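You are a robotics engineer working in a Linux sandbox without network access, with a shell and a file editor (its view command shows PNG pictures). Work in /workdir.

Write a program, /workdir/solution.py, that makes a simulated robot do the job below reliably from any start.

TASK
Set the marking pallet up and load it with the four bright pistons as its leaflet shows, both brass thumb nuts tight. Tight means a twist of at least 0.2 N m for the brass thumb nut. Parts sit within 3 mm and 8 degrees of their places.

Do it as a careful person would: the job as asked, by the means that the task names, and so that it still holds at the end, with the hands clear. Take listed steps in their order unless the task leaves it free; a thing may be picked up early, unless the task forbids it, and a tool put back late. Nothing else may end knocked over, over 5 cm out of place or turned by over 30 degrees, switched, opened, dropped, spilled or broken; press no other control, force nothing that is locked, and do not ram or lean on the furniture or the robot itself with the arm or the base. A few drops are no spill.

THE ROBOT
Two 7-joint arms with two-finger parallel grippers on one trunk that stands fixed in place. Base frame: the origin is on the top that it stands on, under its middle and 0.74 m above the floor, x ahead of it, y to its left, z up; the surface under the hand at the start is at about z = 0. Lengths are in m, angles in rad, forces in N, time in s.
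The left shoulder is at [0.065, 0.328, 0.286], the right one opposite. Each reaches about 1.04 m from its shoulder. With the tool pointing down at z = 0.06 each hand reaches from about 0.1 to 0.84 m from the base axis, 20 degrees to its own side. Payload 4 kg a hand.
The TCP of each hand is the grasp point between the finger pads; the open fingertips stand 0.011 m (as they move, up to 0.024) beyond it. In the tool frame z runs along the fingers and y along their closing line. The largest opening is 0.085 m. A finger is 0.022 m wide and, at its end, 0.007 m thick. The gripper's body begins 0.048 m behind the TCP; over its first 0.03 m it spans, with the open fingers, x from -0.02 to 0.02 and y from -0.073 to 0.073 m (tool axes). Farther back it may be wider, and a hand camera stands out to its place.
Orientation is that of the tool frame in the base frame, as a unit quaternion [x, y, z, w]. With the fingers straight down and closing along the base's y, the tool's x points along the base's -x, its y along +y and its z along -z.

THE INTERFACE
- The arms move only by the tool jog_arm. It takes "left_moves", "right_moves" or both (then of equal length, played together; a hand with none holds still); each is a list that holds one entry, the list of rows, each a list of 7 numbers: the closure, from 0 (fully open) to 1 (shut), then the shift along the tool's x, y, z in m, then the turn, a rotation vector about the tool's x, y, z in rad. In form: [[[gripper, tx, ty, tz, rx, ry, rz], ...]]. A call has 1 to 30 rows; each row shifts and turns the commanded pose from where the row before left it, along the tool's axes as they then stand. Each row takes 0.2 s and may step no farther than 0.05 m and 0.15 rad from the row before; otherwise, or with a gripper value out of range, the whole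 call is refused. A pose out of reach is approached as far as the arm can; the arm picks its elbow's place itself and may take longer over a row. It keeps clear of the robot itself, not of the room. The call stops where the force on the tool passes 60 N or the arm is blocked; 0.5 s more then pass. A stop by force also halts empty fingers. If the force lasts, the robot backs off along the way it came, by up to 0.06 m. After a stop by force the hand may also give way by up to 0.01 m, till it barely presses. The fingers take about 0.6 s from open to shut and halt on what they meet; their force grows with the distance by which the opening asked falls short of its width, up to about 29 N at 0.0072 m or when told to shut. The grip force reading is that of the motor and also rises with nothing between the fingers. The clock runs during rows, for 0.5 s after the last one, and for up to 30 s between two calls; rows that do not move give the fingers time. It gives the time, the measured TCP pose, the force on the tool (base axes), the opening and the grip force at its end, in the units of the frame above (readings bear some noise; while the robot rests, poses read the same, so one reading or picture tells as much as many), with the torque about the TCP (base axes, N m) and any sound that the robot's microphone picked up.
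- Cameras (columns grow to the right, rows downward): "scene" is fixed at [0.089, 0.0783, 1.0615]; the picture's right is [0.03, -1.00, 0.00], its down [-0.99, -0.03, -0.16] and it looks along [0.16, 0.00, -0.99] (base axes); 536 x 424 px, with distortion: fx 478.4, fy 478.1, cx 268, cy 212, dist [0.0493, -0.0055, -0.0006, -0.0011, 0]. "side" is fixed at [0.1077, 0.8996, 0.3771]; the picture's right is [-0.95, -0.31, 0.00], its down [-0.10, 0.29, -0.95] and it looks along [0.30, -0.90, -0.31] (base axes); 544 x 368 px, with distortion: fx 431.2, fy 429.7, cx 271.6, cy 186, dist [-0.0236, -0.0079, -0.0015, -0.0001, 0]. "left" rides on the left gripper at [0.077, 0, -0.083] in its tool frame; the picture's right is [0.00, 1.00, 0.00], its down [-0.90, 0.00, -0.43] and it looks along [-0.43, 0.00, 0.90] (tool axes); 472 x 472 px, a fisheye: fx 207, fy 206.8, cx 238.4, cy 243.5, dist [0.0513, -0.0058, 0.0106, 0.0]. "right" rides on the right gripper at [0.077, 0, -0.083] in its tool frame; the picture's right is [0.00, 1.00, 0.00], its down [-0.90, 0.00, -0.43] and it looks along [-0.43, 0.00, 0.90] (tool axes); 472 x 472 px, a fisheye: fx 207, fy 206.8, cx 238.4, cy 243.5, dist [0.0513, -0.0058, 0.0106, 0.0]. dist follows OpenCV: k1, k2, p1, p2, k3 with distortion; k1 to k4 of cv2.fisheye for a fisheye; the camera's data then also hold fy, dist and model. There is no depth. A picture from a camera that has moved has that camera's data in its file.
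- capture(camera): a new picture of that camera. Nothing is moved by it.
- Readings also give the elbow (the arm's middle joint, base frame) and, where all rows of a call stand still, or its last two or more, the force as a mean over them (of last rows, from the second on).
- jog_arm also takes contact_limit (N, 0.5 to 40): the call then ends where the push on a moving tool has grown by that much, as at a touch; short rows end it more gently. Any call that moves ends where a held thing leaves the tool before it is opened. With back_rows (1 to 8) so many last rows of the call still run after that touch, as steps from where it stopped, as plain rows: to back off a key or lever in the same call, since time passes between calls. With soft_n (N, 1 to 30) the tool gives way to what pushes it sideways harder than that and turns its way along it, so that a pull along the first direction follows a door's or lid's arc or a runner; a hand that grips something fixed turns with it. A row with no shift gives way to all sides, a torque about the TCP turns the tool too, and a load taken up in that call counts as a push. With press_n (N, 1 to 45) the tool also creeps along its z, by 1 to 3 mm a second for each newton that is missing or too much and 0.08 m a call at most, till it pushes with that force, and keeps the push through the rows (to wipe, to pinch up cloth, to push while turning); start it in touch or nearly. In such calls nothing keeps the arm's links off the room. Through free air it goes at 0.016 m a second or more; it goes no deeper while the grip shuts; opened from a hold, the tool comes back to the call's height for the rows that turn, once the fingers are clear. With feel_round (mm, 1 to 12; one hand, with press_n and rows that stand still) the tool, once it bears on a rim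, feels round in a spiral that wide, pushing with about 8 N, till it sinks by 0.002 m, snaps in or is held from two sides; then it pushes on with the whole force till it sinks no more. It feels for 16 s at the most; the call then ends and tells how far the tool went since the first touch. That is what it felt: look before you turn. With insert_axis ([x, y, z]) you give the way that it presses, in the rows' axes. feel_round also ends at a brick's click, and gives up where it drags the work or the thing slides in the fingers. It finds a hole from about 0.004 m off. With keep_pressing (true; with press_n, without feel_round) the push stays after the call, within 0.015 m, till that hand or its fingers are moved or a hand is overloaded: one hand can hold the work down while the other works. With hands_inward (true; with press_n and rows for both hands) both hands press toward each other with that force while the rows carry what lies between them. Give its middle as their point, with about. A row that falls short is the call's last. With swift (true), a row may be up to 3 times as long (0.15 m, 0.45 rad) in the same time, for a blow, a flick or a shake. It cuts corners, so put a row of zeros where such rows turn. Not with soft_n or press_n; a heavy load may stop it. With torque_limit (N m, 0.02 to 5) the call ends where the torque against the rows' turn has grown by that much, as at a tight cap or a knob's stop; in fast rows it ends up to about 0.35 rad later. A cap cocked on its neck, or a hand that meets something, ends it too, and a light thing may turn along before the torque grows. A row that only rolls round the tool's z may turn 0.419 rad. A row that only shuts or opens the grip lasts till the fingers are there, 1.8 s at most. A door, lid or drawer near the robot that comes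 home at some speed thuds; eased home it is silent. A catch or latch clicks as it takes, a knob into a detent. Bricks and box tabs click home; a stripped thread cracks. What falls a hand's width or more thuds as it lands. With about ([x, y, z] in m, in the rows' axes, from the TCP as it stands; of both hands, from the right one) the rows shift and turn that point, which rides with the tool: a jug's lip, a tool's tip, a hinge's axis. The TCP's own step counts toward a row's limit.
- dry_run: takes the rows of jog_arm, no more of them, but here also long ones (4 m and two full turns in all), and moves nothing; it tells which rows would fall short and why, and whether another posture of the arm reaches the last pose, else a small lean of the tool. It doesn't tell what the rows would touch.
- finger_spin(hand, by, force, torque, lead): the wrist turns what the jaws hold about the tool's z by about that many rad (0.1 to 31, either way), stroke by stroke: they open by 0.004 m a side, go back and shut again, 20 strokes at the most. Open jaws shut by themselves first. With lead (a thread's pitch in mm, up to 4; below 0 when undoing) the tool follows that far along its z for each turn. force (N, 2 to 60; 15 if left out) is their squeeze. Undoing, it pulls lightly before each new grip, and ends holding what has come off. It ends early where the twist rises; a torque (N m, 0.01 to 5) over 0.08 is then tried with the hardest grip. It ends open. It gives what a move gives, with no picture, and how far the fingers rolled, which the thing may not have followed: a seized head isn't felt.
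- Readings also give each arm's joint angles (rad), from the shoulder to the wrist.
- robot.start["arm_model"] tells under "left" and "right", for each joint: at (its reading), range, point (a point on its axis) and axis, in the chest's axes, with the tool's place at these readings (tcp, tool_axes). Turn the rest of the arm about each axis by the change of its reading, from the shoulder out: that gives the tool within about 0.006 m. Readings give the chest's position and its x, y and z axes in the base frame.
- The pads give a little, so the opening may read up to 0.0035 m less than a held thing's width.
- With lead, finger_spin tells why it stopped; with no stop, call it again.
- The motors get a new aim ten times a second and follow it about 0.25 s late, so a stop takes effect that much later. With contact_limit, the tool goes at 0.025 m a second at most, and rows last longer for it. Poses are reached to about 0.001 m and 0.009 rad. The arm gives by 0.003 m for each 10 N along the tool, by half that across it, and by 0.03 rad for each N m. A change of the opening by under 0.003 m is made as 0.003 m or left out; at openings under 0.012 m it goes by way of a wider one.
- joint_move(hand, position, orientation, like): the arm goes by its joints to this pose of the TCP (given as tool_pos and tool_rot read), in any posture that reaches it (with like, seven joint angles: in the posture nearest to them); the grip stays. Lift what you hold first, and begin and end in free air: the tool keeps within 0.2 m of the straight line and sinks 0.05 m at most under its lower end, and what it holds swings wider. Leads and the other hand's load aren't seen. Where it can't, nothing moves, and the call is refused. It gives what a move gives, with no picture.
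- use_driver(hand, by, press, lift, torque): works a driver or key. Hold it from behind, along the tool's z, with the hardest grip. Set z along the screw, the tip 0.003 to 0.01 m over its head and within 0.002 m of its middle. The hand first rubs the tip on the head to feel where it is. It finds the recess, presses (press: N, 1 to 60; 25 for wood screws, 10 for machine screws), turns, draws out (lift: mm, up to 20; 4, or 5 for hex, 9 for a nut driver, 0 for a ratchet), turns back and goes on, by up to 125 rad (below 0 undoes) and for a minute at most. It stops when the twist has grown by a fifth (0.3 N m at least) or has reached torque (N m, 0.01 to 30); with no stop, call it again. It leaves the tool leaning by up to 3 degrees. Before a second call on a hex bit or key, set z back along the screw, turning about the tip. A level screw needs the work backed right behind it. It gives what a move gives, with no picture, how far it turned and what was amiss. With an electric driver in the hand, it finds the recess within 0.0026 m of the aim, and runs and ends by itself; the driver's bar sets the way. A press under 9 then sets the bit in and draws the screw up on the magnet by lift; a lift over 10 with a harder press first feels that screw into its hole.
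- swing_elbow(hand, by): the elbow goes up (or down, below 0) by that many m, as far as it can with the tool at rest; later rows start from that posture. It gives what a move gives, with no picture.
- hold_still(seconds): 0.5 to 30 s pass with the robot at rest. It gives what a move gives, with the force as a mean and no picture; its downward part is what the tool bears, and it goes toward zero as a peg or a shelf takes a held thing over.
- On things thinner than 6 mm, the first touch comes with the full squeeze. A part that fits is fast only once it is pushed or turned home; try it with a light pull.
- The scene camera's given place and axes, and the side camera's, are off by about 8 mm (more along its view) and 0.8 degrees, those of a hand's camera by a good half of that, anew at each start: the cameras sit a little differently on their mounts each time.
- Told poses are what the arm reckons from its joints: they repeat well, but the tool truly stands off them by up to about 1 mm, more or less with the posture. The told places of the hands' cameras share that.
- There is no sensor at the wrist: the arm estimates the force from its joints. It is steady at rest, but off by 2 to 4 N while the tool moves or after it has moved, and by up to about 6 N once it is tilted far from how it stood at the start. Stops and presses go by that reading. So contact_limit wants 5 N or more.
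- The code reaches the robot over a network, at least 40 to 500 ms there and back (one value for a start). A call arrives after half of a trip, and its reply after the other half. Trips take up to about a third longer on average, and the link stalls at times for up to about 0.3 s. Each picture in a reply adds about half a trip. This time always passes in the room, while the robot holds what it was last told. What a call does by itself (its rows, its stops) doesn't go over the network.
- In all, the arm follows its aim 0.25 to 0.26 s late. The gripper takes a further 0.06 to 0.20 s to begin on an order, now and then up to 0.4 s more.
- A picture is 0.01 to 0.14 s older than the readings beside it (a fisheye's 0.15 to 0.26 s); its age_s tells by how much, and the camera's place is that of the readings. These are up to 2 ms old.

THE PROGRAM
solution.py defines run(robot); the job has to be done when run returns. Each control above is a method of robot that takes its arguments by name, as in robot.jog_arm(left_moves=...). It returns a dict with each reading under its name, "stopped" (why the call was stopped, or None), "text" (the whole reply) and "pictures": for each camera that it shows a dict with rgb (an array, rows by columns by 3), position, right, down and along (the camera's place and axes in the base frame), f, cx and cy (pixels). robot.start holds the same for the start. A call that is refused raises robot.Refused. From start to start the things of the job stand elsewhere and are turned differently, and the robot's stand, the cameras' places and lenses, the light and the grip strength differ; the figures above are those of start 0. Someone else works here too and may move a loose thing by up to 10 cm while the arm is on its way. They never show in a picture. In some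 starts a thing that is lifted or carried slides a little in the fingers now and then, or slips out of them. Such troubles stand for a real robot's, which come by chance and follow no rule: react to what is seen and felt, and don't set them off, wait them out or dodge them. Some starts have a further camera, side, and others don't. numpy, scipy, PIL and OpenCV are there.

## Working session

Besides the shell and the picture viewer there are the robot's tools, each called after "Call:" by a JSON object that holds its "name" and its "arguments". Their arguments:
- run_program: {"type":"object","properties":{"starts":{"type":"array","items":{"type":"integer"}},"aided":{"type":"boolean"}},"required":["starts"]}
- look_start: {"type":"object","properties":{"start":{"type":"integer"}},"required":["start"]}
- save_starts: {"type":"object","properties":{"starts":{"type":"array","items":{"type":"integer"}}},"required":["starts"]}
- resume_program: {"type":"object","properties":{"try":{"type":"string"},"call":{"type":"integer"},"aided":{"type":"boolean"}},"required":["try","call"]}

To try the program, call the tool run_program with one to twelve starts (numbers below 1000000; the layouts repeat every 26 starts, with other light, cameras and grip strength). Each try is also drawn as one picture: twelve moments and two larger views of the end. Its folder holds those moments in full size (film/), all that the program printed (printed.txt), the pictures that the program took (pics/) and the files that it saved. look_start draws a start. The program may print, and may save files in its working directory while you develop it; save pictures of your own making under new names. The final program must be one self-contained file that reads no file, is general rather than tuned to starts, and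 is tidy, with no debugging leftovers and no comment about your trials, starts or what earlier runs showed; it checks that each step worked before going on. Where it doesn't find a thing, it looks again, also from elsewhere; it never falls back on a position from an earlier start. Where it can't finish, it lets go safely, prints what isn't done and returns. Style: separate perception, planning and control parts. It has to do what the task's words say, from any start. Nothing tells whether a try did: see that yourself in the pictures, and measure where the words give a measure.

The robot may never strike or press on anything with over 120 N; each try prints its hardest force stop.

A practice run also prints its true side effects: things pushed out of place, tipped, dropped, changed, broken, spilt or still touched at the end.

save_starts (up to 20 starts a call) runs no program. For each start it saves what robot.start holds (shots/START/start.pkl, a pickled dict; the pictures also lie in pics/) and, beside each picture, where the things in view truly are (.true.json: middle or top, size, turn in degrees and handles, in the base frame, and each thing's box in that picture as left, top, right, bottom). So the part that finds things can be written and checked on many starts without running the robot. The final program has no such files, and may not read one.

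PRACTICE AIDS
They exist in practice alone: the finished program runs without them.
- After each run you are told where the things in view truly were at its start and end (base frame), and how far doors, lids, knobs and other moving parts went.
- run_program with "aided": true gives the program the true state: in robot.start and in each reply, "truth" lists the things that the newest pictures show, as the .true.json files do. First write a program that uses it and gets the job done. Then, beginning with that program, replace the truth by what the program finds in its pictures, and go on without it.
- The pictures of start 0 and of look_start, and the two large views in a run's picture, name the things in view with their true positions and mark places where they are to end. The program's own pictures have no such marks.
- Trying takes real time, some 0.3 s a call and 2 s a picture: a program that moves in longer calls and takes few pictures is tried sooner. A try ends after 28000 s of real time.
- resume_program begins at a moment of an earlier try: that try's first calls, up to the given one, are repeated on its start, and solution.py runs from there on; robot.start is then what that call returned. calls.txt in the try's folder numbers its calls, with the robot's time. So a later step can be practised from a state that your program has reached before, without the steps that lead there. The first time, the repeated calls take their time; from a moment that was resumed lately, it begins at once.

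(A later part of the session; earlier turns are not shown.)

```bash
cd /workdir && cat build.py dev/hooks.py dev/replay.py dev/lib.py tmp/r.py; ls runs runs/012_start17 runs/012_start17/film
```

```text
import glob,sys
def source(): return "\n\n".join(open(f).read() for f in sorted(glob.glob('/workdir/src/*.py')))
if __name__=='__main__':
    s=source(); a=sys.argv[1:]
    if a and a[0]=='dev':
        s+="\nRESUME = %r\n"%(a[1] if len(a)>1 and a[1]!='-' else None)+open('/workdir/dev/hooks.py').read()
        if len(a)>2: s+=open(a[2]).read()
    compile(s,'solution.py','exec'); open('/workdir/solution.py','w').write(s); print(len(s.split('\n')),'lines')


# ---------------- dev hooks ----------------
import pickle, time, sys, os, traceback
np.set_printoptions(precision=3, suppress=True, linewidth=220)
def show(F): return '(%.1f %.1f %.1f) yaw %.1f tilt %.1f' % (*(F[:3, 3] * 1000), np.degrees(yaw_of(F)), np.degrees(tilt_of(F)))
def rel(A, B):
    D = inverse(A) @ B
    return 'd %s r %s' % ((D[:3, 3] * 1000).round(1), np.degrees(rotvec(D[:3, :3])).round(1))
DEV = dict(n=0, job=None)
class Recorder:
    def __init__(s, robot):
        s._r, s.Refused, s.start = robot, robot.Refused, robot.start
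        s.f = type(robot).__name__ != 'Fake'
        s.dump('start', {}, robot.start)
    def dump(s, name, kw, r):
        if not s.f: return
        if isinstance(r, dict):
            r = dict(r); r['pictures'] = {c: {**p, 'rgb': int(np.asarray(p['rgb']).sum())} for c, p in r.get('pictures', {}).items()}
        with open('log_%02d.pkl' % (DEV['n'] // 150), 'ab') as f: pickle.dump((name, kw, r), f)
    def __getattr__(s, name):
        def call(**kw):
            DEV['n'] += 1
            try: r = getattr(s._r, name)(**kw)
            except s.Refused as e:
                s.dump(name, kw, str(e)); print('  #%d REFUSED' % DEV['n'], name, e); raise
            s.dump(name, kw, r)
            if name == 'capture': print('  #%d capture' % DEV['n']); return r
            side = kw.get('hand') or ('left' if 'left_moves' in kw else 'right')
            extra = ' | '.join(l for l in r['text'].split('\n') if not l.startswith(('time', 'left_', 'right_', 'chest', 'right joints', 'left joints')))
            opts = {k: v for k, v in kw.items() if k not in ('hand', 'position', 'orientation', 'like', 'left_moves', 'right_moves', 'insert_axis')}
            p = np.array(r[side + '_tool_pos']) * 1000
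            aim = [a for a in DEV['job'].rig.arms if a.side == side][0].aim
            err = (p - aim[:3, 3] * 1000).round(1) if name == 'jog_arm' else ''
            print('  #%d %s %s %s %s e%s F%s op %.1f t %.0f %s' % (DEV['n'], side[0], name[:5], opts or '', p.round(1), err, np.array(r[side + '_ft_force']), r[side + '_opening'] * 1000, r['time'], extra))
            return r
        return call
def trace(cls, name, after=None, before=None):
    f = getattr(cls, name)
    def g(*a, **k):
        if before: before(*a, **k)
        t = time.process_time(); r = f(*a, **k)
        if after: after(r, time.process_time() - t, *a, **k)
        return r
    setattr(cls, name, g)
def ptxt(p): return '%s %s sc %.2f gr %.2f %s' % (p.kind.name, show(p.frame), p.score, p.grain * 1000, 'S' if p.spread is STEADY else 'L')
def before_update(sc, view, focus=None): DEV['parts'] = list(sc.parts); DEV['old'] = None if focus is None else focus.frame
def after_update(r, t, sc, view, focus=None):
    for p in sc.parts:
        if p not in DEV['parts']: print('     + ' + ptxt(p))
    for p in DEV['parts']:
        if p not in sc.parts: print('     - ' + ptxt(p))
    if focus is not None: print('     focus', ptxt(focus), rel(DEV['old'], focus.frame))
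    if t > 3: print('     update %.1f s' % t)
trace(Scene, 'update', after_update, before_update)
trace(Scene, 'find_held', lambda r, t, sc, v, k, tool, hold: print('     held sup %.2f n %d' % (r.support, r.counts[0]), 'shift', ((apply(r.frame, k.model.middle) - apply(hold, k.model.middle)) * 1000).round(1), 'rot', np.degrees(rotvec(r.frame[:3, :3] @ hold[:3, :3].T)).round(1)))
trace(Scene, 'follow_pallet', lambda r, t, sc, v: print('     pallet sup %.2f n %d' % (r.support, r.counts[0]), rel(DEV['pal'], r.frame)), lambda sc, v: DEV.update(pal=sc.pallet))
trace(Scene, 'find_seated', lambda r, t, sc, v, k, F: print('     seated', ptxt(r), 'vs release', rel(F, r.frame), 'vs goal', min((rel(sc.pallet @ g, k.twin(r.frame, sc.pallet @ g)) for g in k.goals if norm((sc.pallet @ g - r.frame)[:2, 3]) < .02), default='')))
trace(Job, 'choose', lambda r, t, j, p: print('== PICK', ptxt(p), r[0].side, 'cost %.1f pitch %.0f' % (r[1].cost, 180 - np.degrees(tilt_of(r[1].hold))), 'goal' if r[1].target.goal is not None else 'STAGE', '%.1fs' % t))
trace(Planner, 'placing', lambda r, t, *a: print('== PUT', None if r is None else '%s cost %.1f' % (show(r.tool @ r.hold), r.cost)))
trace(Job, 'calibrate', lambda r, t, j, a: print('== mount', show(a.mount), 'pallet', show(j.scene.pallet)))
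trace(Job, 'prepare', lambda r, t, j: print('== SURVEY\n' + '\n'.join('     ' + ptxt(p) for p in sorted(j.scene.parts, key=lambda p: p.kind.name))))
def save_state(j, kind):
    if not j.rig.robot.f: return
    sc = j.scene
    st = dict(n=DEV['n'], start={k: v for k, v in DEV['start'].items() if k != 'pictures'}, arm=j.arm.side, ground={k: getattr(sc.ground, k).astype(bool) for k in ('bare', 'filled', 'searched')}, clutter=vars(sc.clutter),
              scene={k: getattr(sc, k) for k in ('pallet', 'kit', 'leaflets', 'bench_end')},
              arms={a.side: dict(mount=a.mount, rest=a.rest, closure=a.closure, aim=a.aim) for a in j.rig.arms},
              parts=[(STEPS.index(p.kind), p.frame, p.spread is STEADY, p.score, p.grain, [i for i, g in enumerate(p.kind.goals) if g is p.goal]) for p in sc.parts])
    pickle.dump(st, open('state_%03d.pkl' % DEV['n'], 'wb')); print('== STATE', DEV['n'], kind.name)
trace(Job, 'advance', None, save_state)
_run, _init = run, Job.__init__
def init(j, robot):
    _init(j, robot); DEV['job'] = j
Job.__init__ = init
def load_state(j):
    st, sc = DEV['state'], j.scene
    vars(sc).update(st['scene']); vars(sc.ground).update(st['ground']); sc.ground.filled = sc.ground.filled.astype(int); sc.clutter = Solid(**st['clutter'])
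    for a in j.rig.arms:
        vars(a).update(st['arms'][a.side])
        if a.side == st['arm']: j.arm = a
    for k, F, steady, score, grain, g in st['parts']:
        sc.parts.append(Part(STEPS[k], F, STEADY if steady else LEANING, score, 0, grain, STEPS[k].goals[g[0]] if g else None))
def run(robot):
    DEV['start'] = robot.start
    if RESUME:
        st = DEV['state'] = pickle.load(open(RESUME, 'rb')); DEV['n'] = st['n']
        robot.start.setdefault('arm_model', st['start']['arm_model']); robot.start.setdefault('pictures', {})
        Job.prepare = load_state
    t = time.time()
    try: _run(Recorder(robot))
    except Exception: print('CRASH'); traceback.print_exc(file=sys.stdout)
    print('real %.0f s cpu %.0f s calls %d' % (time.time() - t, time.process_time(), DEV['n']))
"""exec this, then: job=replay('runs/009_start17', upto=N, src=False). Uses the run's own solution.py unless src=True."""
import sys,pickle,glob,os,time,io,contextlib
sys.path.insert(0,'/workdir')
import numpy as np, cv2
class End(BaseException): pass
PICS={}
def load_log(d):
    out=[]
    for g in sorted(glob.glob(d+'/log_*.pkl')):
        f=open(g,'rb')
        while True:
            try: out.append(pickle.load(f))
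            except Exception: break
    for g in glob.glob(d+'/pics/*.png'): PICS[int(cv2.imread(g).sum())]=g
    return out
def decode(r):
    r=dict(r); r['pictures']={c:{**p,'rgb':cv2.imread(PICS[p['rgb']])[...,::-1].copy()} for c,p in r.get('pictures',{}).items()}; return r
class Fake:
    replay=1
    class Refused(Exception): pass
    def __init__(s,d,upto): s.log=load_log(d); s.start=decode(s.log[0][2]); s.i=0; s.upto=upto
    def __getattr__(s,name):
        def call(**kw):
            s.i+=1
            if s.i>=len(s.log) or DEV['n']>s.upto: raise End
            n,k,r=s.log[s.i]
            if n!=name: print('DIVERGED at',DEV['n'],n,name); raise End
            if isinstance(r,str): raise s.Refused(r)
            return decode(r)
        return call
def load_code(d,src=False):
    text=open(d+'/solution.py').read()
    if src:
        import build; text=build.source()+text[text.index('\nRESUME ='):]
    exec(compile(text,'sol','exec'),globals())
    lib=open('/workdir/dev/lib.py').read()
    exec(lib[lib.index('def crop('):],globals())
def play(d,upto=10**6,quiet=True):
    with contextlib.redirect_stdout(io.StringIO() if quiet else sys.stdout):
        try: run(Fake(d,upto))
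        except End: pass
        except Trouble as e: print('TROUBLE',e,file=sys.stderr)
    return DEV['job']
import glob,pickle,sys,json,time
sys.path.insert(0,"/workdir"); from tools_truth import truth,start
for f in sorted(glob.glob('/workdir/src/*.py')): exec(compile(open(f).read(),f,'exec'))
np.set_printoptions(precision=3,suppress=True,linewidth=200)
def rec(f):
    d=pickle.load(open(f,'rb')); v=View(d['pic'],robot_of(d['r'],eye=d['pic']['position'])); v.tool=d['T']; v.op=d['op']; v.hand=hand_solid(d['op']).moved(d['T']); v.r=d['r']; return v
S0=start(0); CH={s:Chain(S0['arm_model'][s],S0['chest position']) for s in('left','right')}
def robot_of(r,eye):
    out=stand_solid(CH.values())
    for s in CH:
        T=pose(r[s+'_tool_pos'],Rotation.from_quat(r[s+'_tool_rot']).as_matrix())
        out+=arm_solid(CH[s],np.array(r[s+'_joint angles']))+(hand_solid(r[s+'_opening'])+camera_mounts()).moved(T)
    return out[out.distances(np.array(eye,float))>.012]
def start_views(s):
    r=start(s); return [View(p,robot_of(r,p['position'])) for p in r['pictures'].values()]
def crop(v,c,half,n=450,gamma=1):
    uv=v.project(c); h=half/v.pixel_size(c); s=n/(2*h)
    M=np.array([[s,0,n/2-s*uv[0]],[0,s,n/2-s*uv[1]]])
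    im=cv2.warpAffine(v.rgb,M,(n,n),flags=cv2.INTER_CUBIC)
    return (255*np.clip(im/255,0,1)**gamma).astype(np.uint8)[...,::-1].copy(),M
def overlay(v,model,F,blockers,half=None,n=450,gamma=.7,c=None):
    im,M=crop(v,apply(F,model.middle) if c is None else c,half or model.radius*1.15,n,gamma)
    e=find_edges(v,model,F,blockers,1.5)
    for p,h,t in zip(v.project(e.points)@M[:,:2].T+M[:,2],e.hits(),e.weights>.5):
        cv2.circle(im,(int(p[0]*8),int(p[1]*8)),12 if t else 8,((0,255,0) if t else (255,255,0)) if h>.5 else (255,0,255),-1,cv2.LINE_AA,3)
    return im
def grid(ims,cols):
    ims=list(ims)
    while len(ims)%cols: ims.append(np.zeros_like(ims[0]))
    return np.vstack([np.hstack(ims[i:i+cols]) for i in range(0,len(ims),cols)])
def show(F): return '(%.1f %.1f %.1f) yaw %.1f tilt %.1f'%(*(F[:3,3]*1000),np.degrees(yaw_of(F)),np.degrees(tilt_of(F)))
def dims(make,x0,obs,free=None,rounds=4,spread=(3,3,3,3,3,10),prior=2.0):
    """obs: list of [frame, sights, spread?]; refine the sizes x and all frames"""
    x=np.array(x0,float); free=list(range(len(x))) if free is None else free
    for it in range(rounds):
        m=make(x); rows=[];res=[];W=[]; sp=[np.full(len(free),prior)]
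        for k,o in enumerate(obs):
            s=o[2] if len(o)>2 else spread
            o[0]=fit_edges(m,o[0],o[1],s,(2,1.5) if it else (4,3,2,1.5)).frame
            sp.append(np.r_[np.array(s[:3])*MM,np.radians(s[3:])]+1e-7)
            for v,b in o[1]:
                e=find_edges(v,m,o[0],b,2 if it<2 else 1.5)
                if not len(e.points): continue
                J=np.zeros((len(e.points),len(free)+6*len(obs))); J[:,len(free)+6*k:len(free)+6*k+6]=e.jacobian(pose(apply(o[0],m.middle)))
                from scipy.spatial import cKDTree
                eye=apply(inverse(o[0]),v.eye)
                allp=lambda m:np.vstack([m.creases[0],m.solid.flanks(eye,m.spacing)[0]]+[k.points for k in m.marks])
                P0=allp(m); idx=cKDTree(P0).query(apply(inverse(o[0]),e.points))[1]
                for j,i in enumerate(free):
                    for h in (1e-4,-1e-4):
                        y=x.copy(); y[i]+=h; P1=allp(make(y))
                        if len(P1)==len(P0): J[:,j]=(((P1-P0)[idx]@o[0][:3,:3].T)*e.slopes).sum(1)/h; break
                rows.append(J);res.append(e.offsets);W.append(e.found)
        sp=np.concatenate(sp); J=np.vstack(rows); r=np.concatenate(res); W=np.concatenate(W)
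        st=robust_step(J,r,W,sp,0*sp,.8 if it<2 else .5); x[free]+=st[:len(free)]
        for k,o in enumerate(obs):
            A=pose(apply(o[0],m.middle)); o[0]=A@twist(st[len(free)+6*k:len(free)+6*k+6])@inverse(A)@o[0]
    sd=np.sqrt(np.diag(np.linalg.inv((J.T*W/.25)@J+np.diag(sp**-2.))))[:len(free)]
    print('dims',np.round(x,2),'\n  sd',np.round(sd,2),'res',np.median(np.abs(r-J@st)[W>.5]).round(3)); return x
NAMES={'blue spigot':BLUE_SPIGOT,'red spigot':RED_SPIGOT,'index pin':PIN,'wide bright piston':WIDE_PISTON,'narrow bright piston':NARROW_PISTON,'spacer sleeve':SLEEVE,'mask plate':MASK}
def bbox_centre(p):
    h=p.kind.model.hull; return apply(p.frame,(h.min(0)+h.max(0))/2)
def compare(parts,things):
    things=[t for t in things if t['name'] in NAMES]; used=set()
    for p in sorted(parts,key=lambda p:p.kind.name):
        c=bbox_centre(p); m=[(norm(c-t['centre']),i) for i,t in enumerate(things) if NAMES[t['name']] is p.kind]
        txt=''
        if m:
            d,i=min(m); t=things[i]
            if d<.03:
                used.add(i); dy=wrap(np.degrees(yaw_of(p.frame))-t['yaw'],360/p.kind.symmetry) if p.kind.symmetry else 0
                txt='err %s yaw %.1f tilt %.1f'%(((c-t['centre'])*1000).round(1),dy,np.degrees(tilt_of(p.frame))-t['tilt'])
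            else: txt='FALSE'
        print('   %-14s %s sc %.2f gr %.2f %s %s'%(p.kind.name,show(p.frame),p.score,p.grain*1000,'S' if p.spread==STEADY else 'L',txt))
    for i,t in enumerate(things):
        if i not in used: print('   MISSED',t['name'],t['centre'],t['tilt'])
exec(open('dev/replay.py').read())
d='runs/011_start17'; load_code(d)
def bef(sp,a,b,body): DEV['route']=(sp,a,b,body)
trace(Space,'route',None,bef)
j=play(d); sp,a,b,body=DEV['route']; print(a,b,sp.room(np.array([a,b]),body),sp.arm_room(np.array([a,b]),body),show(sp.chain.tool(b)))
print(len(j.scene.clutter)); 
for c,h in zip(j.scene.clutter.centre,j.scene.clutter.half): print(c,h*2)
q=np.linspace(a,b,20); print(sp.arm_room(q,body),sp.hand_room(sp.chain.tool(q),body))
runs:
003_start19
004_start0
005_start0
006_start0
007_start10
008_start10
009_start17
010_start17
011_start17
012_start17

runs/012_start17:
calls.txt
film
film.png
log_00.pkl
log_01.pkl
log_02.pkl
pics
printed.txt
solution.py
state_023.pkl
state_046.pkl
state_066.pkl
state_086.pkl
state_106.pkl
state_130.pkl
state_156.pkl
state_184.pkl
state_212.pkl
state_234.pkl
state_254.pkl
state_276.pkl
state_298.pkl
state_302.pkl
state_309.pkl

runs/012_start17/film:
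00_0s.png
01_31s.png
02_79s.png
03_108s.png
04_142s.png
05_184s.png
06_216s.png
07_275s.png
08_355s.png
09_479s.png
10_590s.png
11_695s.png
```

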